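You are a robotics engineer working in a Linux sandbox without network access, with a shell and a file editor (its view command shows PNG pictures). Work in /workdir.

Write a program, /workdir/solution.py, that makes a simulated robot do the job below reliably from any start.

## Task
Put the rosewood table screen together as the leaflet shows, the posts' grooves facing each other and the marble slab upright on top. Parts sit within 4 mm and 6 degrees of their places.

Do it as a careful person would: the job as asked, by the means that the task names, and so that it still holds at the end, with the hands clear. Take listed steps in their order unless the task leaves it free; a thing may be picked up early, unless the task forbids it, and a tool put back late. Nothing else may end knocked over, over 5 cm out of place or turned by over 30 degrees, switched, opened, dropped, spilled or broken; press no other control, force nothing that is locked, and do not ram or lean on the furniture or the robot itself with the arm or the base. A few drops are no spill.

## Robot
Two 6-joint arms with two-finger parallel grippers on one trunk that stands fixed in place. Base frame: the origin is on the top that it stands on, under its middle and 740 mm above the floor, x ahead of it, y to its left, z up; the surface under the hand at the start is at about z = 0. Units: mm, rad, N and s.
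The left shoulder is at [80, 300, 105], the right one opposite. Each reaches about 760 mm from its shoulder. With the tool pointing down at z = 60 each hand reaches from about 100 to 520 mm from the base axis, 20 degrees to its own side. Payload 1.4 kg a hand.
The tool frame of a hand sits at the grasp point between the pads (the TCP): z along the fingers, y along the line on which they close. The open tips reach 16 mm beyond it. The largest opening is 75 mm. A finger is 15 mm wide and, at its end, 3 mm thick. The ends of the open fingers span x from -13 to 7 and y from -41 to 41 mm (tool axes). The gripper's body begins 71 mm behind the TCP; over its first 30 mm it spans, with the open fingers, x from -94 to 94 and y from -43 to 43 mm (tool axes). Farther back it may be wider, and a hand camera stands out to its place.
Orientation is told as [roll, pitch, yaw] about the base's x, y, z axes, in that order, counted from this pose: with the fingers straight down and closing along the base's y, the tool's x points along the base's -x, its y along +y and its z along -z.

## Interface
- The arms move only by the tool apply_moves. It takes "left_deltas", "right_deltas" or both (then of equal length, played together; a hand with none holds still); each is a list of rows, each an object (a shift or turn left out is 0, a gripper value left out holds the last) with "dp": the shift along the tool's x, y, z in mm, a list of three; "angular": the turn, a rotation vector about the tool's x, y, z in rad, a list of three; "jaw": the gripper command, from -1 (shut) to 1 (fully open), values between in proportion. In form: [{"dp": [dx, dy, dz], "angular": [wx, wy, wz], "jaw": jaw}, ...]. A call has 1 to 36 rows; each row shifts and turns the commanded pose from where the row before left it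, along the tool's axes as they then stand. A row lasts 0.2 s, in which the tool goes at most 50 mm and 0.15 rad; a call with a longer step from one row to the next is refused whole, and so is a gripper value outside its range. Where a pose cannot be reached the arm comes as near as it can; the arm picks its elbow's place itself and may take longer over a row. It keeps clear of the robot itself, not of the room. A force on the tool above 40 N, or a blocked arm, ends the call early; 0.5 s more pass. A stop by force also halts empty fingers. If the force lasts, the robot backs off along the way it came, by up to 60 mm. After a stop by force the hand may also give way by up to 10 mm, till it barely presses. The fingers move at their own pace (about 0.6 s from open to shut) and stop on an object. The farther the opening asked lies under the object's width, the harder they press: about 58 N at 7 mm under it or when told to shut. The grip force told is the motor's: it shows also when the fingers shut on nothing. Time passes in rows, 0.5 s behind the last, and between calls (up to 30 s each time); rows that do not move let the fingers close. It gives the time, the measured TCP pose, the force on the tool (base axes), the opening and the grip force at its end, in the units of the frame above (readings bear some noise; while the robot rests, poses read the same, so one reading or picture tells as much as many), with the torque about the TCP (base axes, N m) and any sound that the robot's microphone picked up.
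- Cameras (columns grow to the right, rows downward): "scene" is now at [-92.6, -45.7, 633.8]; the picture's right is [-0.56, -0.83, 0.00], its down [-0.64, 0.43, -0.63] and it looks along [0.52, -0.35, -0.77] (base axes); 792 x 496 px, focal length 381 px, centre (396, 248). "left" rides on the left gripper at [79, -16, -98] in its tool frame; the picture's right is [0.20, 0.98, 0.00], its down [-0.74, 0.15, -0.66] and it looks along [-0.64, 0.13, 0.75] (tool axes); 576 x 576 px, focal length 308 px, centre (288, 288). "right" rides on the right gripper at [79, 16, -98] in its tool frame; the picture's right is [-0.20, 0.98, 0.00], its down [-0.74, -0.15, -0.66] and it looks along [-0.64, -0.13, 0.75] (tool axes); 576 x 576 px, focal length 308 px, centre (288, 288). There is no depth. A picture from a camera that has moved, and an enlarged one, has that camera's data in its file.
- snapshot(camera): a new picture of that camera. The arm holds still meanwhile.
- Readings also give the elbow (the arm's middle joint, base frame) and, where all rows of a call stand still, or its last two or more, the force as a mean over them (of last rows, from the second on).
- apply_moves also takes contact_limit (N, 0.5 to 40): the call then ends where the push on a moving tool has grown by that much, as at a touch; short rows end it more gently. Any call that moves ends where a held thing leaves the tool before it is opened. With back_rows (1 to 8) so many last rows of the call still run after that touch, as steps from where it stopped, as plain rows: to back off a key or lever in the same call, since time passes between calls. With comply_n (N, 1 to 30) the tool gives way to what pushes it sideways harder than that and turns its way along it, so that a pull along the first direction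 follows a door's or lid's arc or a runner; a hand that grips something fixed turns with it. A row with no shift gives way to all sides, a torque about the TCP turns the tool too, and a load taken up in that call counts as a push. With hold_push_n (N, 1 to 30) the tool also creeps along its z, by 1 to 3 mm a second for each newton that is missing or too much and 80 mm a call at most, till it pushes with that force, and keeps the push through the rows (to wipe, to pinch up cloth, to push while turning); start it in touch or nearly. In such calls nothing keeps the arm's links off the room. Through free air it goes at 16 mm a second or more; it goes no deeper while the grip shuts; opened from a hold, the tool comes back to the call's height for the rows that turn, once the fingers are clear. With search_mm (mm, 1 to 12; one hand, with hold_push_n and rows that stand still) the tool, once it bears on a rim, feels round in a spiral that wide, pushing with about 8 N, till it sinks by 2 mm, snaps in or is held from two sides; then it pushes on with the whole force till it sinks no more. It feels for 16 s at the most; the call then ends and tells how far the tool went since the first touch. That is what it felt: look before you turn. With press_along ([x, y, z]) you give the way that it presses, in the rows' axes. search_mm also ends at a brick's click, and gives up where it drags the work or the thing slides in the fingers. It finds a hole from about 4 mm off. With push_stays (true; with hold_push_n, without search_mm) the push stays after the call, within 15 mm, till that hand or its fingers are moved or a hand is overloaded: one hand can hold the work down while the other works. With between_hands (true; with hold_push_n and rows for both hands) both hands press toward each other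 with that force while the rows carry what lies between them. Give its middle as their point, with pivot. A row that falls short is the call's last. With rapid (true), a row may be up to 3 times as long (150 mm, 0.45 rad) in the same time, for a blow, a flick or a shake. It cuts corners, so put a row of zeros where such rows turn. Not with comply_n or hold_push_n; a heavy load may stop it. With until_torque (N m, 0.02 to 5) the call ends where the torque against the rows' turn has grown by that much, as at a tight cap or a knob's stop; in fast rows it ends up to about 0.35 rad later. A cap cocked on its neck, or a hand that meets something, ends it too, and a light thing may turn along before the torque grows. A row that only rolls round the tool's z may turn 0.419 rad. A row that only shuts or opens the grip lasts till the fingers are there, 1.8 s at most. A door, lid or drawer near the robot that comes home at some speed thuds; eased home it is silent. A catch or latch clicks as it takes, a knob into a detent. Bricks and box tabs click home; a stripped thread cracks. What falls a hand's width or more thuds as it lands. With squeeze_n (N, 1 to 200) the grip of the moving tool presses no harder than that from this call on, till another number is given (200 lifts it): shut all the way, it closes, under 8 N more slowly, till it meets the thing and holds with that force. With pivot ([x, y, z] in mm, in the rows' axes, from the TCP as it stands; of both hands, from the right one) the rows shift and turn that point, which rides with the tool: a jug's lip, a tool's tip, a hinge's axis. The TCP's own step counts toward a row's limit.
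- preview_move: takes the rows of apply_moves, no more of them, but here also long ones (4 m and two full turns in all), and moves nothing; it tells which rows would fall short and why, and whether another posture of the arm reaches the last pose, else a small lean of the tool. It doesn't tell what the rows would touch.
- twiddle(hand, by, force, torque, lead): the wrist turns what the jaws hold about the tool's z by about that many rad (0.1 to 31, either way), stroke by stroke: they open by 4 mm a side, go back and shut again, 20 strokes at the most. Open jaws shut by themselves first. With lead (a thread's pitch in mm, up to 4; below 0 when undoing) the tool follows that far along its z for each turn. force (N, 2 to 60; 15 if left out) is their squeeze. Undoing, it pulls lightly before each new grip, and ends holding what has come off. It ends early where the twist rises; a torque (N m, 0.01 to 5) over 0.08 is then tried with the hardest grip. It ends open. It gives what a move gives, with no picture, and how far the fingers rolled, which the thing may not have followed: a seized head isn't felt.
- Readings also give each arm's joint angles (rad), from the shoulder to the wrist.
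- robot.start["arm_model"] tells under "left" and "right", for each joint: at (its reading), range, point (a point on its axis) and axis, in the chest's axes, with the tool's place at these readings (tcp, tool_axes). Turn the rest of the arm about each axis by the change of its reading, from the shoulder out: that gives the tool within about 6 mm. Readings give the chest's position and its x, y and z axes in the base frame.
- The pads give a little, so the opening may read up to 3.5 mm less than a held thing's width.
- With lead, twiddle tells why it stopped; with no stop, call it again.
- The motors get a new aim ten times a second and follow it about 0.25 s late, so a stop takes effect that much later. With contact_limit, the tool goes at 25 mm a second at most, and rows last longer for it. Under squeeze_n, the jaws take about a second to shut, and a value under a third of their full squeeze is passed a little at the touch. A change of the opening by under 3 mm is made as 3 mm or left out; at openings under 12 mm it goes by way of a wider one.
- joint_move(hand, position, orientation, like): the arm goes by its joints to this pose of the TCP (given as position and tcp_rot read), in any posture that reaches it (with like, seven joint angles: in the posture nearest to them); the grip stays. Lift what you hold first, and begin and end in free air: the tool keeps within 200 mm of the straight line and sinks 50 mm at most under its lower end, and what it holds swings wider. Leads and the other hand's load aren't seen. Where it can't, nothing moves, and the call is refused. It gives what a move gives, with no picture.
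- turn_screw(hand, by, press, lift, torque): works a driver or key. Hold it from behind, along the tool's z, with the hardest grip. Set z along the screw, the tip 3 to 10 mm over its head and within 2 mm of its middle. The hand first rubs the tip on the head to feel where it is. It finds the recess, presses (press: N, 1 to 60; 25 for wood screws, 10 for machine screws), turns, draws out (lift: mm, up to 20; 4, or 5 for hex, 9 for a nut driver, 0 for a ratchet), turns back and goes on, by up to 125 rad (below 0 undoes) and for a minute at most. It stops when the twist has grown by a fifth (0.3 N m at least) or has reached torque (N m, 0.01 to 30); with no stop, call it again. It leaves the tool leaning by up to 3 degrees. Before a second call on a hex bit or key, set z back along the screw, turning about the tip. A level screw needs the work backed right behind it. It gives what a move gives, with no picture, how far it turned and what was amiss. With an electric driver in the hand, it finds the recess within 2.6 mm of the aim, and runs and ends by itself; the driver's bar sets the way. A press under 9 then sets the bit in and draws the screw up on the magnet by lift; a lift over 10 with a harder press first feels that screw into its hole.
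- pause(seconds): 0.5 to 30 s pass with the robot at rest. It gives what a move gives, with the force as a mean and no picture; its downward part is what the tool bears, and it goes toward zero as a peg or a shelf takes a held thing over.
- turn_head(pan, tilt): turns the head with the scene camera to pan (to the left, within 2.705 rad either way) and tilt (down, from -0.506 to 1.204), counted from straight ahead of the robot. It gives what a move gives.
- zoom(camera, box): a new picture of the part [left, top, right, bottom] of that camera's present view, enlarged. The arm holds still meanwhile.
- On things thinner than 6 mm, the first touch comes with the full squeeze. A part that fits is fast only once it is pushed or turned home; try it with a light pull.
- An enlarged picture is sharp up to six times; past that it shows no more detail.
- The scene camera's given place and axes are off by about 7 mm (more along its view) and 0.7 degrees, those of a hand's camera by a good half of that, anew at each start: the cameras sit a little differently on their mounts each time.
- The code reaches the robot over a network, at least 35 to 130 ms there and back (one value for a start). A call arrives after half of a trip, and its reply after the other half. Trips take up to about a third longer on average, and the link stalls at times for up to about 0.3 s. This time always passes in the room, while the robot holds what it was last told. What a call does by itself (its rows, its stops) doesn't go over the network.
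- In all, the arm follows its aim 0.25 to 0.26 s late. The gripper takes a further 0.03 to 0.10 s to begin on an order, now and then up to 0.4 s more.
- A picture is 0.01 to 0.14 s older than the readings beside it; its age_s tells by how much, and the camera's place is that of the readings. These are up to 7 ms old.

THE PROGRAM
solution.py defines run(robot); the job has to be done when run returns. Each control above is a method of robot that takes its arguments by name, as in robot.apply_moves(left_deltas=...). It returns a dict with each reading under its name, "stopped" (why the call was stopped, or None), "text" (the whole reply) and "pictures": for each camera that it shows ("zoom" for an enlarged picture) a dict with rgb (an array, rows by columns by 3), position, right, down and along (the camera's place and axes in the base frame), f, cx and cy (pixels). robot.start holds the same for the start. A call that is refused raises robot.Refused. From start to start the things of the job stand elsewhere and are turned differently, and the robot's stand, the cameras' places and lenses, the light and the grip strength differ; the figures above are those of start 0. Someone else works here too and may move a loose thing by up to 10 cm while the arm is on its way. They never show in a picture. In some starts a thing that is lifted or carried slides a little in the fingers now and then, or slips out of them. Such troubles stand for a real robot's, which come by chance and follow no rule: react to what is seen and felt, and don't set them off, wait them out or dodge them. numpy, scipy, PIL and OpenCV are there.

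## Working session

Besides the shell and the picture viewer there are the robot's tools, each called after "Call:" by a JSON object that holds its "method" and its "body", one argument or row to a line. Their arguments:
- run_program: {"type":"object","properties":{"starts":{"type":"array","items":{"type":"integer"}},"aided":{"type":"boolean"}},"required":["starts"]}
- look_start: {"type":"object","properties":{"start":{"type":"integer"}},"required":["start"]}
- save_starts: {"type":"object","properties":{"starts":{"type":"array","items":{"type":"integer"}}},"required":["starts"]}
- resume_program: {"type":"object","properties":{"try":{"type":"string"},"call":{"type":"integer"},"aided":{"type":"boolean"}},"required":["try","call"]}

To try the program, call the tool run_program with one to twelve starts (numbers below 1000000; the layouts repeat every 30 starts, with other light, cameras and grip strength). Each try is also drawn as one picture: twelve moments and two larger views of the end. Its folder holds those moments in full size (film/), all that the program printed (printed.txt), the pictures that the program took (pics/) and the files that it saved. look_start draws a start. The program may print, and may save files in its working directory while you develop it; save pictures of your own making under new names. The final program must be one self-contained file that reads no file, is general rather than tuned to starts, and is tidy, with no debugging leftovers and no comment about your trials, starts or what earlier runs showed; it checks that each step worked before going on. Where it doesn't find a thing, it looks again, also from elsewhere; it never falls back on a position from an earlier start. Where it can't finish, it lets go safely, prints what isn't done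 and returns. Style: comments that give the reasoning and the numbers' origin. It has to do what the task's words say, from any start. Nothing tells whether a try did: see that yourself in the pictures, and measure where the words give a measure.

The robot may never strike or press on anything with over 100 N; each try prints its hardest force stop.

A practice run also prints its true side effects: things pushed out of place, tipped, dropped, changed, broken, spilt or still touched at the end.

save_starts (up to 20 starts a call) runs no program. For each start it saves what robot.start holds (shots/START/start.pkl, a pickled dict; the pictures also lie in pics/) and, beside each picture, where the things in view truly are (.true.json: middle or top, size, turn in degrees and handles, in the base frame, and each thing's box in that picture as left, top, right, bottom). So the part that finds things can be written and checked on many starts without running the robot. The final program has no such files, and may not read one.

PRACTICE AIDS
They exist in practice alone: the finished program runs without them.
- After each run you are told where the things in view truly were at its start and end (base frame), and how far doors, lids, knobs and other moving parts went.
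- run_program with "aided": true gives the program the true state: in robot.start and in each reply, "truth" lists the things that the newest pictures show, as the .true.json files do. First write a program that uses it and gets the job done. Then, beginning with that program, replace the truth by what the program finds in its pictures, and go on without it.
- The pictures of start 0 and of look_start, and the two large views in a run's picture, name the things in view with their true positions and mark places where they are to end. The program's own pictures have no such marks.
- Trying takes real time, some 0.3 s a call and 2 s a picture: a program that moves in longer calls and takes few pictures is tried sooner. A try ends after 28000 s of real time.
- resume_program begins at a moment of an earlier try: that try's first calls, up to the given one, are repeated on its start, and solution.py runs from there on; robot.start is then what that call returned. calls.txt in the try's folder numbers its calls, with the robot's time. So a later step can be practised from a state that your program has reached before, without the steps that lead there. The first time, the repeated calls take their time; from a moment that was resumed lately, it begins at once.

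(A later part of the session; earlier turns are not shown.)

View /tmp/a.png

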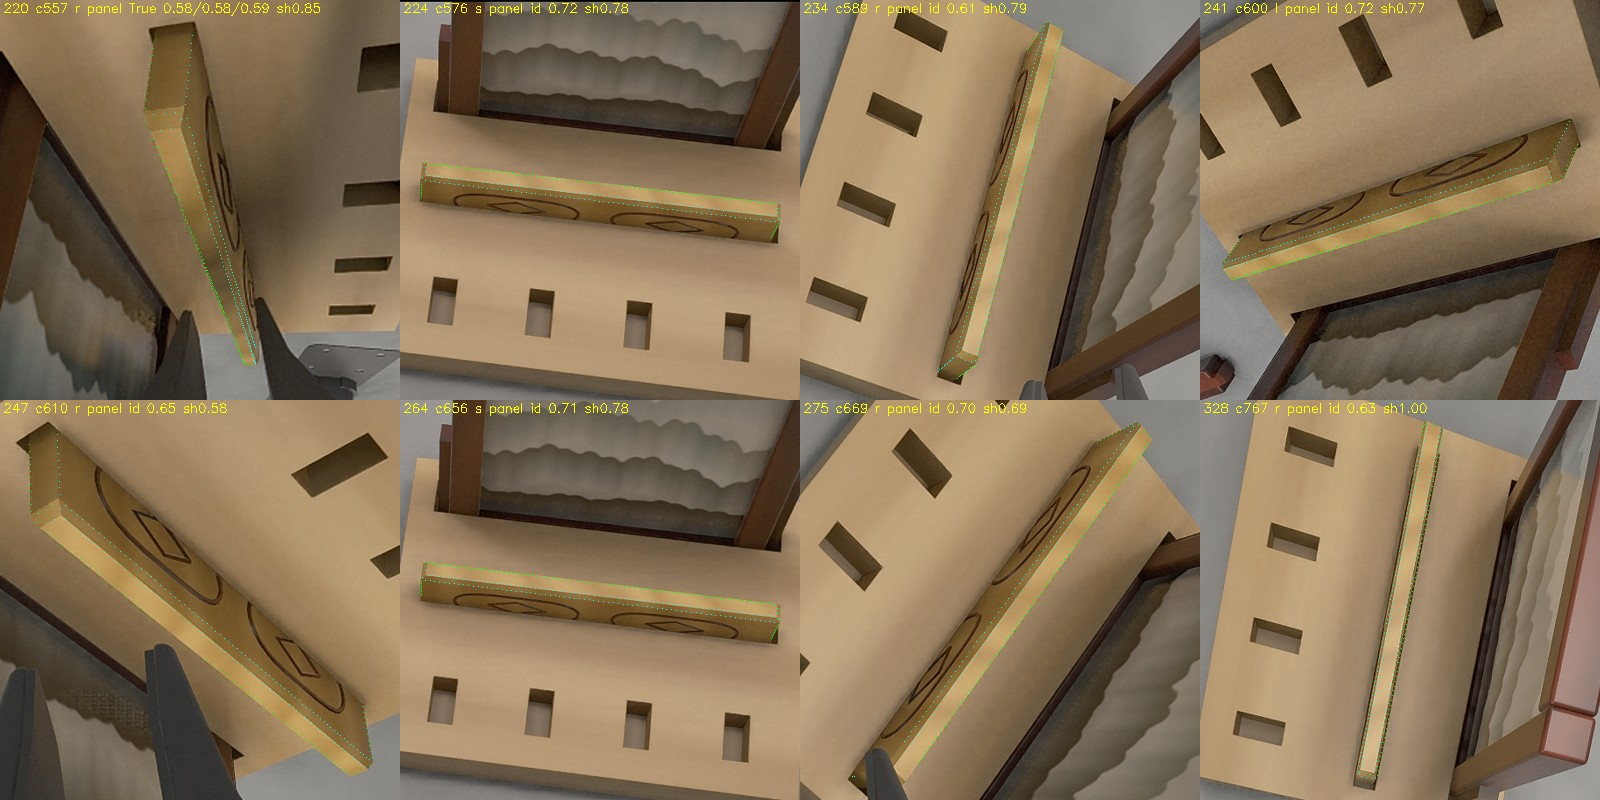

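```bash
cd /workdir/dev; cat ../src/e_vision.py | sed -n 1,300p; grep -n -i -B2 -A12 "carv" ../src/b_parts.py | head -70
```

```text
# ---------------------------------------------------------------------------------------------
# Seeing: fitting edge models to pictures, and searching pictures by colour
# ---------------------------------------------------------------------------------------------

Edges = namedtuple('Edges', 'points ways weights siblings air carved')
Fit = namedtuple('Fit', 'pose information support shown edges')
MODEL_ERROR = 0.2      # mm by which one edge of a model may be off, all along it
HALO = 0.2             # mm by which blur and rounded corners widen or narrow a whole outline
PIXEL_ERROR = 0.4      # scatter of a single sample of an edge


def camera_pose(picture):
    axes = np.array([picture['right'], picture['down'], picture['along']], float).T
    return make_pose(Rotation.from_matrix(axes).as_matrix(), picture['position'])


class View:
    """One picture, taken by the camera that is this node of the belief.

    A whole picture is mostly grey table and wall; an enlarged one is told what grey looks like.
    """

    def __init__(self, camera, picture, grey=None):
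        self.camera, self.rgb = camera, picture['rgb'].astype(np.float32)
        self.grey = np.maximum(np.median(self.rgb[::4, ::4], (0, 1)), 1) if grey is None else grey
        self.focal = picture['f']
        self.middle = np.array([picture['cx'], picture['cy']]) - 0.5    # pixel centres are whole
        self.size = np.array(self.rgb.shape[1::-1])
        red, green, blue = np.moveaxis(self.rgb, 2, 0)
        # Rosewood in glare is as bright as the table, so colour differences count as edges too.
        channels = np.dstack([(red + green + blue) / 3, 1.2 * (red - green), 0.8 * (green - blue)])
        self.channels = cv2.GaussianBlur(channels, (0, 0), 0.8)

    def project(self, points):
        """Pixels of points given in the camera's frame."""
        return self.middle + self.focal * points[..., :2] / np.maximum(points[..., 2:], 1.0)

    def covers(self, points, border=4):
        pixels = self.project(points)
        return ((pixels > border) & (pixels < self.size - 1 - border)).all(-1) & (points[..., 2] > 20)

    def normals(self, pose, edges):
        """Pixels of the edge samples, the edges' unit normals there, and pixels per mm."""
        points = apply(pose, edges.points)
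        pixels = self.project(points)
        along = unit(self.project(apply(pose, edges.points + 0.2 * edges.ways)) - pixels)
        return pixels, along[:, ::-1] * [-1, 1], self.focal / np.maximum(points[:, 2], 1.0)

    def motion(self, pose, points):
        """Sideways motion of the points, in mm as the camera sees it, for each twist of the pose."""
        seen = apply(pose, points)
        across = (np.eye(3)[:2] - (seen[:, :2] / seen[:, 2:])[..., None] * np.eye(3)[2]) @ pose[:3, :3]
        return np.concatenate([across, np.cross(points[:, None], across)], 2)

    def nearest_edges(self, pixels, normals, reach):
        """The clearest edge within about `reach` pixels along each normal: pixel, clarity 0..1."""
        offsets = np.arange(-np.ceil(2.5 * reach + 1), np.ceil(2.5 * reach + 1) + 0.1, 0.5)
        profile = 0
        for beside in (-2.0, 0.0, 2.0):
            line = (pixels + beside * normals[:, ::-1] * [-1, 1])[:, None]
            line = (line + offsets[:, None] * normals[:, None]).astype(np.float32)
            profile = profile + cv2.remap(self.channels, line, None, cv2.INTER_LINEAR,
                                          borderMode=cv2.BORDER_REPLICATE) / 3
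        slope = np.linalg.norm(profile[:, 4:] - profile[:, :-4], axis=2) / 2
        before, at, after, offsets = slope[:, :-2], slope[:, 1:-1], slope[:, 2:], offsets[3:-3]
        peaks = np.where((at > after) & (at >= before), at, 0)
        best = np.arange(len(at)), (np.sqrt(peaks) * np.exp(-0.5 * (offsets / reach) ** 2)).argmax(1)
        bend = np.minimum(before[best] - 2 * at[best] + after[best], -1e-6)
        offset = offsets[best[1]] + np.clip(0.25 * (before[best] - after[best]) / bend, -0.25, 0.25)
        # A slope of 2.5 grey levels a pixel stands well out of the cameras' grain.
        return pixels + offset[:, None] * normals, peaks[best] ** 2 / (peaks[best] ** 2 + 2.5 ** 2)

    def colour(self, name):
        """How much each pixel looks like a material, from its ratios to the picture's grey."""
        logs = np.log((cv2.GaussianBlur(self.rgb, (0, 0), 0.8) / self.grey + 0.08) / 1.08)
        red, yellow = logs[..., 0] - logs[..., 1], logs[..., :2].mean(2) - logs[..., 2]

        def ramp(value, low, high):
            return np.clip((value - low) / (high - low), 0, 1)

        # The grey table stays within 0.05 of 0; rosewood has red >= 0.1 even in glare and less
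        # yellow than red; the pale woods have about twice as much yellow as red.
        if name == 'rosewood':
            return ramp(red, 0.03, 0.11) * ramp(1.3 * red - yellow, -0.08, 0.0)
        if name == 'boxwood':
            return ramp(yellow, 0.12, 0.25) * ramp(yellow - 1.4 * red, 0.0, 0.08)
        return ramp(logs.mean(2) + 2 * np.clip(yellow, 0, 0.15), 0.0, 1.1) * ramp(-yellow, -0.3, -0.2)    # paper


def edge_maps(channels, factor, border):
    """Soft maps of a picture's edges in eight directions, shrunk by a factor and given a border."""
    small = cv2.resize(channels, None, fx=factor, fy=factor, interpolation=cv2.INTER_AREA)
    small = cv2.GaussianBlur(small, (0, 0), 0.9)
    across, down = cv2.Sobel(small, -1, 1, 0) / 8, cv2.Sobel(small, -1, 0, 1) / 8
    slopes = [np.linalg.norm(across * np.cos(a) + down * np.sin(a), axis=2)
              for a in np.arange(8, dtype=np.float32) * np.float32(np.pi / 8)]
    return [np.pad(np.tanh(np.maximum(slopes[k] - 0.5 * slopes[k - 4], 0) / 3), border) for k in range(8)]


def map_of(normals):
    """Which of the eight maps has the edges with these normals."""
    return np.round(np.arctan2(normals[:, 1], normals[:, 0]) / (np.pi / 8)).astype(int) % 8


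def visible_edges(view, members, pose, others):
    """The edge samples that should show, and the share of the model's own that this is.

    `members` are shapes with their poses in one rigid frame, whose pose before the camera is
    `pose`; `others` are bodies with their poses before the camera, and a margin for each.
    """
    parts, total = [], 0
    for shape, place in members:
        shown, air = shape.seen_from(inverse(pose @ place)[:3, 3])
        total += shown.sum()
        seen = apply(pose @ place, shape.points)
        shown &= view.covers(seen)
        seen -= 0.5 * unit(seen)
        mates = [(body, pose @ at, 0.0) for body, at in members if at is not place]
        for body, at, margin in mates + others:
            back = inverse(at)
            shown[shown] = ~body.hides(back[:3, 3], apply(back, seen[shown]), margin)
        parts.append((apply(place, shape.points[shown]), shape.ways[shown] @ place[:3, :3].T,
                      np.where(air[shown], 1.0, 0.5), shape.siblings[shown], air[shown], shape.carved[shown]))
    edges = Edges(*map(np.concatenate, zip(*parts)))
    return edges, len(edges.points) / max(total, 1)


def likely_poses(view, edges, pose, cov, count=3):
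    """Poses, among those that the covariance allows, whose edges lie on edges of the picture.

    Mostly the model is just shifted in the picture, so every shift is tried; the changes of its
    look are covered by random draws.
    """
    edges = Edges(*(field[::len(edges.points) // 130 + 1] for field in edges))
    motion = view.motion(pose, edges.points)
    common = motion.mean(0)
    scale = np.median(view.normals(pose, edges)[2])
    shifts = common @ cov @ common.T + 0.5 * np.eye(2)
    warp = np.sqrt(np.einsum('nik,kl,nil->', motion - common, cov, motion - common) / len(motion))
    factor = min(1.0, 1.6 / scale, 22 / (scale * np.sqrt(np.trace(shifts))))
    reach = int(2.8 * np.sqrt(shifts.diagonal().max()) * scale * factor) + 1
    maps = edge_maps(view.channels, factor, reach)
    steps = np.arange(-reach, reach + 1) / (scale * factor)
    steps = np.dstack(np.meshgrid(steps, steps))
    unlikely = 0.006 * np.einsum('yxi,ij,yxj->yx', steps, np.linalg.inv(shifts), steps)
    follow = cov @ common.T @ np.linalg.inv(shifts)    # the likeliest twist for a shift
    random = np.random.default_rng(0)
    draws = random.multivariate_normal(np.zeros(6), 1.5 * cov, int(np.clip(10 * warp ** 2, 1, 90)))
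    draws[0] = 0
    found = []
    for draw in draws - draws @ (follow @ common).T:
        pixels, normals, _ = view.normals(pose @ twist(draw), edges)
        score = np.zeros(unlikely.shape, np.float32)
        for (x, y), k, weight in zip(((pixels + 0.5) * factor).astype(int), map_of(normals), edges.weights):
            patch = maps[k][y:y + 2 * reach + 1, x:x + 2 * reach + 1]
            if x >= 0 and y >= 0 and patch.shape == score.shape:
                score += patch if weight == 1 else weight * patch
        score = score / edges.weights.sum() - unlikely
        for _ in range(2):
            y, x = np.unravel_index(score.argmax(), score.shape)
            found.append((score[y, x], motion @ draw + steps[y, x]))
            score[max(y - 2, 0):y + 3, max(x - 2, 0):x + 3] = -1
    chosen = []
    for _, moved in sorted(found, key=lambda item: -item[0]):
        if len(chosen) < count and all(np.linalg.norm(moved - other, axis=1).mean() > 1.5 for other in chosen):
            chosen.append(moved)
    rates = motion.reshape(-1, 6)
    solve = np.linalg.solve(np.eye(6) + cov @ rates.T @ rates / 10, cov @ rates.T / 10)
    return [pose @ twist(solve @ moved.ravel()) for moved in chosen]


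def refine(view, edges, pose, expected, cov, reaches):
    """Pull the model onto the nearest edges, which are sought within ever fewer mm.

    The halo is fitted as a seventh unknown, or a thin part's width would pass for its distance.
    """
    prior, halo = np.linalg.inv(np.pad(cov, (0, 1)) + np.diag([0] * 6 + [HALO ** 2])), 0.0
    for reach in reaches:
        pixels, normals, scale = view.normals(pose, edges)
        reach = max(reach * np.median(scale), 0.9)
        targets, clarity = view.nearest_edges(pixels, normals, reach)
        # The samples of one edge share its model error, so together they count as two.
        variance = (PIXEL_ERROR / scale) ** 2 + MODEL_ERROR ** 2 * np.maximum(edges.siblings / 2, 1)
        for _ in range(3):
            miss = ((targets - view.project(apply(pose, edges.points))) * normals).sum(1) - halo * edges.air * scale
            agree = edges.weights * clarity / (1 + (miss / reach) ** 2) ** 2
            rates = np.c_[np.einsum('ni,nik->nk', normals, view.motion(pose, edges.points)), edges.air]
            weighted = rates.T * (agree / variance)
            information = weighted @ rates
            pull = weighted @ (miss / scale) + prior @ np.r_[untwist(inverse(pose) @ expected), -halo]
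            step = np.linalg.solve(information + prior, pull)
            pose, halo = pose @ twist(step[:6]), halo + step[6]
    information -= np.outer(information[6], information[6]) / (information + prior)[6, 6]
    return pose, information[:6, :6], agree.sum() / edges.weights.sum()


def fit_model(view, members, expected, cov, others):
    """Fit the members, as one rigid body, near their expected pose; None if too little shows."""
    cov = cov + spread(0.05, 0.02)
    edges, _ = visible_edges(view, members, expected, others)
    if len(edges.points) < 20:
        return None
    motion = view.motion(expected, edges.points)
    doubt = np.sqrt(np.einsum('nik,kl,nil->', motion, cov, motion) / len(motion))
    starts = [expected] + (likely_poses(view, edges, expected, cov) if doubt > 0.8 else [])

    def merit(result):
        off = untwist(inverse(expected) @ result[0])
        return result[2] - 0.003 * off @ np.linalg.solve(cov, off)

    pose = max((refine(view, edges, start, expected, cov, (min(doubt, 1.6), 1.0, 0.6))
                for start in starts), key=merit)[0]
    edges, shown = visible_edges(view, members, pose, others)
    if len(edges.points) < 20:
        return None
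    return Fit(*refine(view, edges, pose, expected, cov, (0.6, 0.45, 0.4)), shown, edges)


def agreement(view, pose, edges, reach=0.6):
    """How clearly the picture has an edge within about so many mm of each sample, from 0 to 1."""
    pixels, normals, scale = view.normals(pose, edges)
    reach = max(reach * np.median(scale), 0.9)
    targets, clarity = view.nearest_edges(pixels, normals, reach)
    return clarity / (1 + (((targets - pixels) * normals).sum(1) / reach) ** 2) ** 2


def slide_of(view, shape, pose):
    """How far a tall thing has slid down along its long edges, which leaves only its ends to tell."""
    def evidence(slide):
        slid = pose @ shift(z=-slide)
        edges, _ = visible_edges(view, [(shape, np.eye(4))], slid, [])
        ends = Edges(*(field[np.abs(edges.ways[:, 1]) > 0.9] for field in edges))
        return (agreement(view, slid, ends, 1.2) - 0.3).sum() if len(ends.points) else 0.0

    found = {slide: evidence(slide) for slide in np.arange(0, 24.0)}
    slide = max(found, key=found.get)
    return slide if slide > 1 and found[slide] > max(found[0] + 1.5, 0.8) else 0.0


def outdoes(view, fit, other):
    """Whether a fit explains the picture clearly better than another of the same model.

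    Short of a great gain, only the edges that the two put in different places have a say: along
    the line of sight a pose can stray by several millimetres and gain 0.1 on all the rest.
    """
    pixels, normals, scale = view.normals(fit.pose, fit.edges)
    apart = np.abs(((view.normals(other.pose, fit.edges)[0] - pixels) * normals).sum(1)) > 0.8 * scale
    gains = agreement(view, fit.pose, fit.edges) - agreement(view, other.pose, fit.edges) - 0.1
    gain = (fit.edges.weights * gains)[apart].sum()
    return fit.support > other.support + (0.0 if gain > 2.5 else 0.16)


def probes(kind, rest):
    """Points that have the thing's colour, and pairs of points of which at least one has not."""
    random = np.random.default_rng(0)
    if kind == 'leaflet':
        # The blank margin of its face, and the air beside it.
        face = turn(X, -np.arctan2(*LEAFLET_TOP))
        height = np.hypot(*LEAFLET_TOP)
        rim = [(x, 0, z, 0, 0, sign) for x in np.linspace(-190, 190, 9) for z, sign in ((0, -1), (height, 1))]
        rim += [(210 * sign, 0, z, sign, 0, 0) for z in np.linspace(20, height - 20, 9) for sign in (-1, 1)]
        rim = random.permutation(np.array(rim))
        outside = apply(face, rim[:, :3] + 10 * rim[:, 3:])
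        return apply(face, rim[:, :3] - 8 * rim[:, 3:]), outside, outside
    shape = SHAPES[kind]
    corners = apply(rest, shape.corners)
    cloud = random.uniform(corners.min(0) - [12, 12, 0], corners.max(0) + [12, 12, 0], (6000, 3))
    own = apply(inverse(rest), cloud)
    inside = cloud[shape.holds(own, -2.5)][:36]
    skin = apply(rest, shape.skin)
    away = np.linalg.norm(cloud[:1500, None, :2] - skin[::3, :2], axis=2).min(1)
    ring = cloud[:1500][(away > 7) & (away < 11)] * [1, 1, 0]
    # As many at the ends as along the sides, or the table's wooden rim would pass for a post.
    bearings = np.arctan2(*(ring[:, :2] / np.abs(ring[:, :2]).max(0)).T)
    ring = ring[np.cos(bearings - np.arange(36)[:, None] * 137.5 * DEG).argmax(1)]
    # Seen at a slant the thing covers the table behind it, but not the air above that spot.
    return inside, ring, ring + [0, 0, corners[:, 2].max()]


def silhouettes(view, eye, bodies, grow):
    """Mask of the pixels that these bodies (with poses in the base frame) cover."""
    mask = np.zeros(view.rgb.shape[:2], np.uint8)
    for body, pose in bodies:
        for solid in body.solids:
            seen = apply(inverse(eye) @ pose, solid)
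            if (seen[:, 2] > 20).sum() >= 3:
                outline = cv2.convexHull(view.project(seen[seen[:, 2] > 20]).astype(np.int32))
                cv2.fillConvexPoly(mask, outline, 1)
                cv2.polylines(mask, [outline], True, 1, 2 * grow + 1)
    return mask > 0


def colour_match(view, shape, pose, others):
    """How well a thing's colour fills its outline and ends there: 1 at best, 0 by chance.

    The poses of the thing and of the other bodies are in the camera's frame.
    """
    looks, free = view.colour(shape.colour), ~silhouettes(view, np.eye(4), others, 2)
    own, wider = (silhouettes(view, np.eye(4), [(shape, pose)], int(grow * view.focal / pose[2, 3])) for grow in (0, 6))
    inside, beside = looks[own & free], looks[wider & ~own & free]
10-GROOVE_X = 74.0        # floors of the grooves, from the middle of the stand
11-PANEL_HEIGHT = 38.4
12:OVAL_X = 33.2          # middles of the ovals that are carved in its faces
13-RAIL_HEIGHT = 16.0
14-SLAB_HEIGHT = 165.0
15-HOLDER_TOP = 20.8
16-SLOT_DEPTH = 14.8
17-LEAFLET_TOP = (135.0, 265.0)    # its upper edge, behind and above the lower one
18-
19-
20-def stand_shape():
21-    """x along the beam, origin on the table."""
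22-    width = (64.1, 92.0)
23-    end = prism([(47.8, 0), (63.3, 0), (63.3, 9), (60.9, 16.7), (47.8, 24)], X, width)
24-    foot = [box(width, (-47.8, 47.8), (3.9, FOOT_TOP))]
--
39-def bracket_shape():
40-    """Upright, straight edge toward +x, origin at the shoulder above the tenon."""
41:    carved = [(-16.5, 0), (-17.5, 7), (-13.5, 14.5), (-5.8, 20.5), (-5.5, 31), (-2, 40), (6, 45),
42-              (7, 55), (11.5, 62), (17.9, 62.7)]
43-    slices = [prism([low, high, (18, high[1]), (18, low[1])], Y, (-4, 4))
44:              for low, high in zip(carved, carved[1:])]
45-    return Shape(slices + [chamfered(9, 4, (-14, 0), below=(1.3, 2))], 'boxwood')
46-
47-
48-def oval(side):
49:    """The outer (1) or inner (-1) edge of a carved oval, from its middle."""
50-    angles = np.arange(-6, 7) * np.pi / 12
51-    end = np.c_[11.1 + (15.3 + 0.75 * side) * np.cos(angles), (10 + 0.75 * side) * np.sin(angles)]
52-    half = np.vstack([end, [(x, end[-1, 1]) for x in (5.5, 0, -5.5)]])
53-    return np.vstack([half, -half])
54-
55-
56-def panel_shape():
57-    """x along it, origin under its middle (as for the rail and the slab)."""
58-    ovals = [np.insert(oval(side) + [OVAL_X, PANEL_HEIGHT / 2], Y, 4, axis=1) for side in (1, -1)]
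59-    return Shape([chamfered(TENON_X, 4, (0, PANEL_HEIGHT), (1.3, 2.5), (1.3, 2.5))], 'boxwood',
60:                 carving=both(both(ovals, X), Y))
61-
62-
63-def rail_shape():
64-    section = [(y * side, z) for side in (-1, 1) for y, z in ((7.8, 0), (9, 1.2), (9, 14.8), (7.8, 16))]
65-    return Shape([prism(section, X, (-68.2, 68.2)),
66-                  chamfered(TENON_X, 4, (0, RAIL_HEIGHT), (1.3, 2), (1.3, 2))], 'rosewood', rounded=[0])
67-
68-
69-def slab_shape():
70-    return Shape([box((-67.8, 67.8), (-7, 7), (0, SLAB_HEIGHT)),
71-                  chamfered(TENON_X, 4, (0, 70), below=(1.3, 2.5))], 'rosewood')
72-
--
132-HALF_TURN = turn(Z, np.pi)
133-BOTH_WAYS = np.array([np.eye(4), HALF_TURN])
134:# The panel's carving is the same upside down, too, which matters only once it has fallen over.
135-PANEL_TURNS = [end @ shift(z=PANEL_HEIGHT / 2) @ turn(X, angle) @ shift(z=-PANEL_HEIGHT / 2)
136-               for angle in (0, np.pi) for end in BOTH_WAYS]
137-SYMMETRIES = {'post': BOTH_WAYS[:1], 'bracket': BOTH_WAYS[:1], 'panel': BOTH_WAYS, 'rail': BOTH_WAYS, 'slab': BOTH_WAYS}
138-
139-
```

```bash
cd /workdir; ls; ls src dev; wc -l src/*.py; grep -n "carving" src/*.py
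```

```text
__pycache__
dev
pics
runs
shots
solution.py
src
start0
dev:
b1.py
b2.py
bars.py
build.py
c1.py
c10.py
c2.py
c3.py
c4.py
c5.py
c6.py
c7.py
c8.py
c9.py
cmp.py
core.py
d1.py
d2.py
d3.py
d4.py
d5.py
d6.py
d7.py
dbg.py
dbgl.py
dbgx.py
e1.py
e10.py
e11.py
e12.py
e13.py
e14.py
e15.py
e16.py
e17.py
e18.py
e19.py
e2.py
e20.py
e21.py
e22.py
e23.py
e24.py
e25.py
e3.py
e4.py
e5.py
e6.py
e7.py
e7b.py
e7c.py
e8.py
e9.py
ed.py
env.sh
f1.py
f2.py
f3.py
f4.py
g1.py
g2.py
g3.py
g4.py
g5.py
gd.py
gfit.py
hold.pkl
k0.py
kin0.py
lay.py
lg
m0.py
m1.py
o1.py
o2.py
off.py
ov.py
p1.py
pl.py
rp.py
rubs.py
so.py
solution_clean_062.py
sp.py
src_bak1
src_bak10
src_bak11
src_bak12
src_bak13
src_bak14
src_bak15
src_bak16
src_bak17
src_bak18
src_bak2
src_bak3
src_bak4
src_bak5
src_bak6
src_bak7
src_bak8
src_bak9
st.py
sv.py
sweep8.pkl
t1.py
t10.py
t11.py
t12.py
t13.py
t14.py
t15.py
t16.py
t17.py
t18.py
t19.py
t2.py
t20.py
t21.py
t22.py
t23.py
t24.py
t3.py
t4.py
t5.out
t5.py
t6.py
t7.py
t8.py
t9.py
tops.py
tr.py
u.py
v0.py
v1.py
v2.py
v3.py
v4.py
v5.py
x1.py
x2.py
x3.py
x4.py
x5.py
x_fric.py
x_stiff.py
xdrop.py
xl
xlean.py
xslab.py

src:
a_geometry.py
b_parts.py
c_body.py
d_belief.py
e_vision.py
f_grasps.py
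g_plan.py
h_arm.py
i_eyes.py
j_job.py
   237 src/a_geometry.py
   139 src/b_parts.py
   149 src/c_body.py
   192 src/d_belief.py
   385 src/e_vision.py
   125 src/f_grasps.py
   620 src/g_plan.py
   178 src/h_arm.py
   411 src/i_eyes.py
   618 src/j_job.py
  3054 total
src/a_geometry.py:189:    `holes` add the rims of mortises, and `carving` closed lines on its faces.  Edges of the solids
src/a_geometry.py:193:    def __init__(self, solids, colour, holes=(), rounded=(), carving=(), step=2.0):
src/a_geometry.py:217:                  for line in carving for a, b in zip(line, np.roll(line, -1, 0))]
src/b_parts.py:60:                 carving=both(both(ovals, X), Y))
src/b_parts.py:134:# The panel's carving is the same upside down, too, which matters only once it has fallen over.
src/i_eyes.py:263:        # The empty slot has the panel's colour and edges like its own, but no carving.
src/i_eyes.py:264:        carving = agreement(view, fit.pose, fit.edges)[fit.edges.carved]
src/i_eyes.py:265:        if name == 'panel' and carving.sum() < 0.35 * carving.size + 4:
src/i_eyes.py:308:            self.try_carving(camera)
src/i_eyes.py:310:    def try_carving(self, camera):
src/i_eyes.py:311:        """A fallen panel may lie on the holder or lean on anything; its carving tells how."""
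```

```bash
cd /workdir; cat src/a_geometry.py
```

```text
"""Put the rosewood table screen together.

The leaflet's order is: stand, two posts, four brackets, panel, cross rail, marble slab.  Every
joint has about 0.5 mm of play and a chamfer of about 1.5 mm, while the arms' readings are off by
up to 20 mm.  So the program
  - fits edge models of the parts to pictures, and feeds the fits to one Kalman filter that holds
    the poses of the parts together with the errors of the arms and cameras;
  - plans each step (arm, grasp, way) against a relief of the table, and shifts or turns the stand
    where the wrists could not reach a seat otherwise;
  - lets each part down by position alone: the arms are so soft that an aim a few millimetres
    below a touch presses with a few newtons;
  - looks at each result, and plans the next step from what it sees.

Units are mm, rad and N.  A pose is a 4 x 4 matrix; a twist is three shifts and a rotation vector.
"""
import contextlib
import functools
import itertools
from collections import namedtuple

import cv2
import numpy as np
from scipy.sparse.csgraph import dijkstra
from scipy.spatial import ConvexHull
from scipy.spatial.transform import Rotation

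DEG = np.pi / 180
X, Y, Z = 0, 1, 2
UP = np.array([0.0, 0, 1])


class Trouble(Exception):
    """A step has gone wrong; what to do next has to be planned afresh."""


# ---------------------------------------------------------------------------------------------
# Rigid motions
# ---------------------------------------------------------------------------------------------

def shift(x=0.0, y=0.0, z=0.0):
    """Pose of a pure shift; arrays give an array of poses."""
    place = np.stack(np.broadcast_arrays(x, y, z), -1)
    pose = np.tile(np.eye(4), place.shape[:-1] + (1, 1))
    pose[..., :3, 3] = place
    return pose


def turn(axis, angle):
    """Pose of a pure turn about a coordinate axis; an array gives an array of poses."""
    pose = np.tile(np.eye(4), np.shape(angle) + (1, 1))
    i, j = (axis + 1) % 3, (axis + 2) % 3
    pose[..., i, i] = pose[..., j, j] = np.cos(angle)
    pose[..., j, i] = np.sin(angle)
    pose[..., i, j] = -np.sin(angle)
    return pose


def make_pose(rotation, place=(0, 0, 0)):
    pose = np.eye(4)
    pose[:3, :3], pose[:3, 3] = rotation, place
    return pose


def twist(motion):
    return make_pose(cv2.Rodrigues(np.array(motion[3:], float))[0], motion[:3])


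def about(point, motion):
    """Pose of a twist about a point."""
    return shift(*point) @ twist(motion) @ shift(*-point)


def untwist(pose):
    return np.r_[pose[:3, 3], Rotation.from_matrix(pose[:3, :3]).as_rotvec()]


def inverse(pose):
    return make_pose(pose[:3, :3].T, -pose[:3, :3].T @ pose[:3, 3])


def apply(pose, points):
    """The points moved by a pose, or by each of an array of poses."""
    return points @ np.swapaxes(pose[..., :3, :3], -1, -2) + pose[..., None, :3, 3]


def adjoint(pose):
    """Matrix that carries a twist from the pose's own frame to its parent's."""
    rotation = pose[:3, :3]
    return np.block([[rotation, np.cross(pose[:3, 3], rotation.T).T], [np.zeros((3, 3)), rotation]])


def gap(a, b):
    """Distance and angle between two poses."""
    motion = untwist(inverse(a) @ b)
    return np.linalg.norm(motion[:3]), np.linalg.norm(motion[3:])


def straight(a, b, step, angle=0.1):
    """Poses on the straight way from a to b, without a, at most a step and an angle apart."""
    motion = untwist(inverse(a) @ b)
    count = int(max(np.linalg.norm(motion[:3]) / step, np.linalg.norm(motion[3:]) / angle)) + 1
    return np.array([a @ twist(motion * k / count) for k in range(1, count + 1)])


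def unit(vectors):
    return vectors / (np.linalg.norm(vectors, axis=-1, keepdims=True) + 1e-12)


# ---------------------------------------------------------------------------------------------
# Shapes: unions of convex solids, each given by its corners
# ---------------------------------------------------------------------------------------------

def box(xs, ys, zs):
    return np.array(list(itertools.product(xs, ys, zs)), float)


def prism(outline, axis, ends):
    return np.array([np.insert(np.array(p, float), axis, end) for end in ends for p in outline])


def rod(centre, radius, axis, ends):
    """Eight-sided stand-in for a cylinder."""
    angles = (np.arange(8) + 0.5) * np.pi / 4
    return prism(centre + radius * np.c_[np.cos(angles), np.sin(angles)], axis, ends)


def chamfered(half_x, half_y, zs, below=(0, 0), above=(0, 0)):
    """Upright bar whose ends are chamfered by (width, height)."""
    levels = {(zs[0], below[0]), (zs[0] + below[1], 0), (zs[1] - above[1], 0), (zs[1], above[0])}
    return np.vstack([box((cut - half_x, half_x - cut), (cut - half_y, half_y - cut), [z])
                      for z, cut in sorted(levels)])


def both(solids, axis):
    """The solids and their mirror images."""
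    return solids + [solid * (1 - 2 * np.eye(3)[axis]) for solid in solids]


def faces_of(solids):
    """Outward face planes, an array of solids by faces by 4, filled up with repeats."""
    found = []
    for solid in solids:
        planes = ConvexHull(solid).equations
        same = np.abs(planes[:, None] - planes).max(2) < 1e-5
        found.append(planes[~np.tril(same, -1).any(1)])
    most = max(map(len, found))
    return np.array([planes[np.arange(most) % len(planes)] for planes in found])


class Body:
    """Solids with their faces, and a skin of points about a step apart for clearance checks."""

    def __init__(self, solids, step):
        self.solids, self.faces = solids, faces_of(solids)
        self.corners = np.vstack(solids)
        self.centre = (self.corners.min(0) + self.corners.max(0)) / 2
        self.radius = np.linalg.norm(self.corners - self.centre, axis=1).max()
        points = []
        for solid in solids:
            for a, b, c in solid[ConvexHull(solid).simplices]:
                n = int(2 * max(np.linalg.norm(side) for side in (a - b, b - c, c - a)) / step) + 1
                i, j = np.tril_indices(n + 1)
                points.append(a + np.outer(i, b - a) / n + np.outer(j, c - b) / n)
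        points = np.vstack(points)
        thinned = points[np.unique(points // step, axis=0, return_index=True)[1]]
        self.skin = np.vstack([self.corners, thinned])

    def holds(self, points, grow=0.0):
        return ((self.faces[..., :3] @ points.T + self.faces[..., 3:]).max(1) < grow).any(0)

    def hides(self, eye, points, grow=0.0, beyond=1.0):
        """Whether it meets the lines of sight to the points, lengthened `beyond` times."""
        hidden = np.zeros(len(points), bool)
        near = np.linalg.norm(np.cross(unit(points - eye), self.centre - eye), axis=1)
        near = near < self.radius + 2 * grow
        if near.any():
            rate = self.faces[..., :3] @ (points[near] - eye).T
            rate[np.abs(rate) < 1e-9] = 1e-9
            cross = (grow - self.faces[..., :3] @ eye - self.faces[..., 3])[..., None] / rate
            enters = np.where(rate < 0, cross, 0).max(1)
            leaves = np.where(rate > 0, cross, beyond).min(1)
            hidden[near] = (np.maximum(enters, 0) < np.minimum(leaves, beyond)).any(0)
        return hidden


class Shape(Body):
    """A thing's body, with sample points along the edges that a camera can see.

    `holes` add the rims of mortises, and `carving` closed lines on its faces.  Edges of the solids
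    numbered in `rounded` show only where they are the outline.
    """

    def __init__(self, solids, colour, holes=(), rounded=(), carving=(), step=2.0):
        super().__init__(solids, 3 * step)
        self.colour = colour
        samples = []
        for number, solid in enumerate([*solids, *holes]):
            planes = faces_of([solid])[0]
            on = np.abs(solid @ planes[:, :3].T + planes[:, 3]) < 1e-5
            for i, j in itertools.combinations(range(len(solid)), 2):
                length = np.linalg.norm(solid[j] - solid[i])
                if (on[i] & on[j]).sum() >= 2 and length > 2.4:
                    way = (solid[j] - solid[i]) / length
                    count = max(1, round((length - 1.5) / step))
                    for along in 0.75 + (np.arange(count) + 0.5) / count * (length - 1.5):
                        samples.append([*(solid[i] + along * way), *way, count, number in rounded])
        samples = np.array(samples)
        # Where solids join flush there is no edge: half of a small circle round it is material.
        points, ways = samples[:, :3], samples[:, 3:6]
        across = unit(np.cross(ways, [0.31, 0.57, 0.76]))
        circle = np.vstack([points + 0.1 * (np.cos(a) * across + np.sin(a) * np.cross(ways, across))
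                            for a in np.arange(36) * 10 * DEG])
        material = self.holds(circle) & ~Body(holes, 10).holds(circle) if holes else self.holds(circle)
        filled = material.reshape(36, -1).mean(0)
        samples = samples[(np.abs(filled - 0.5) > 0.06) & (filled > 0.05) & (filled < 0.9)]
        carved = [[*(a + b) / 2, *unit(b - a), len(line), 0]
                  for line in carving for a, b in zip(line, np.roll(line, -1, 0))]
        self.carved = np.arange(len(samples) + len(carved)) >= len(samples)
        samples = np.array([*samples, *carved])
        self.points, self.ways = samples[:, :3], samples[:, 3:6]
        self.siblings, self.rounded = samples[:, 6], samples[:, 7] > 0

    def seen_from(self, eye):
        """Which samples show from the eye, and for those on the outline the side (1, -1) of the air."""
        sight = unit(self.points - eye)
        across = np.cross(sight, self.ways)
        shown = (np.linalg.norm(across, axis=1) > 0.3) & ~self.hides(eye, self.points - 0.5 * sight)
        # The two edges of a carved line run together on a face that is seen at under 30 degrees.
        shown[self.carved] &= ~self.holds((self.points - 3 * sight)[self.carved], 1.5)
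        air = np.zeros(len(shown))
        points, across = self.points[shown], 0.3 * unit(across[shown])
        air[shown] = 1.0 * self.hides(eye, points - across, beyond=3) - self.hides(eye, points + across, beyond=3)
        # A face seen at under 8 degrees mirrors what is behind it, and its far edge is lost.
        shown[shown] = ~self.hides(eye, points - air[shown, None] * across / 0.3 - 7 * sight[shown])
        return shown & ((air != 0) | ~self.rounded), air
```

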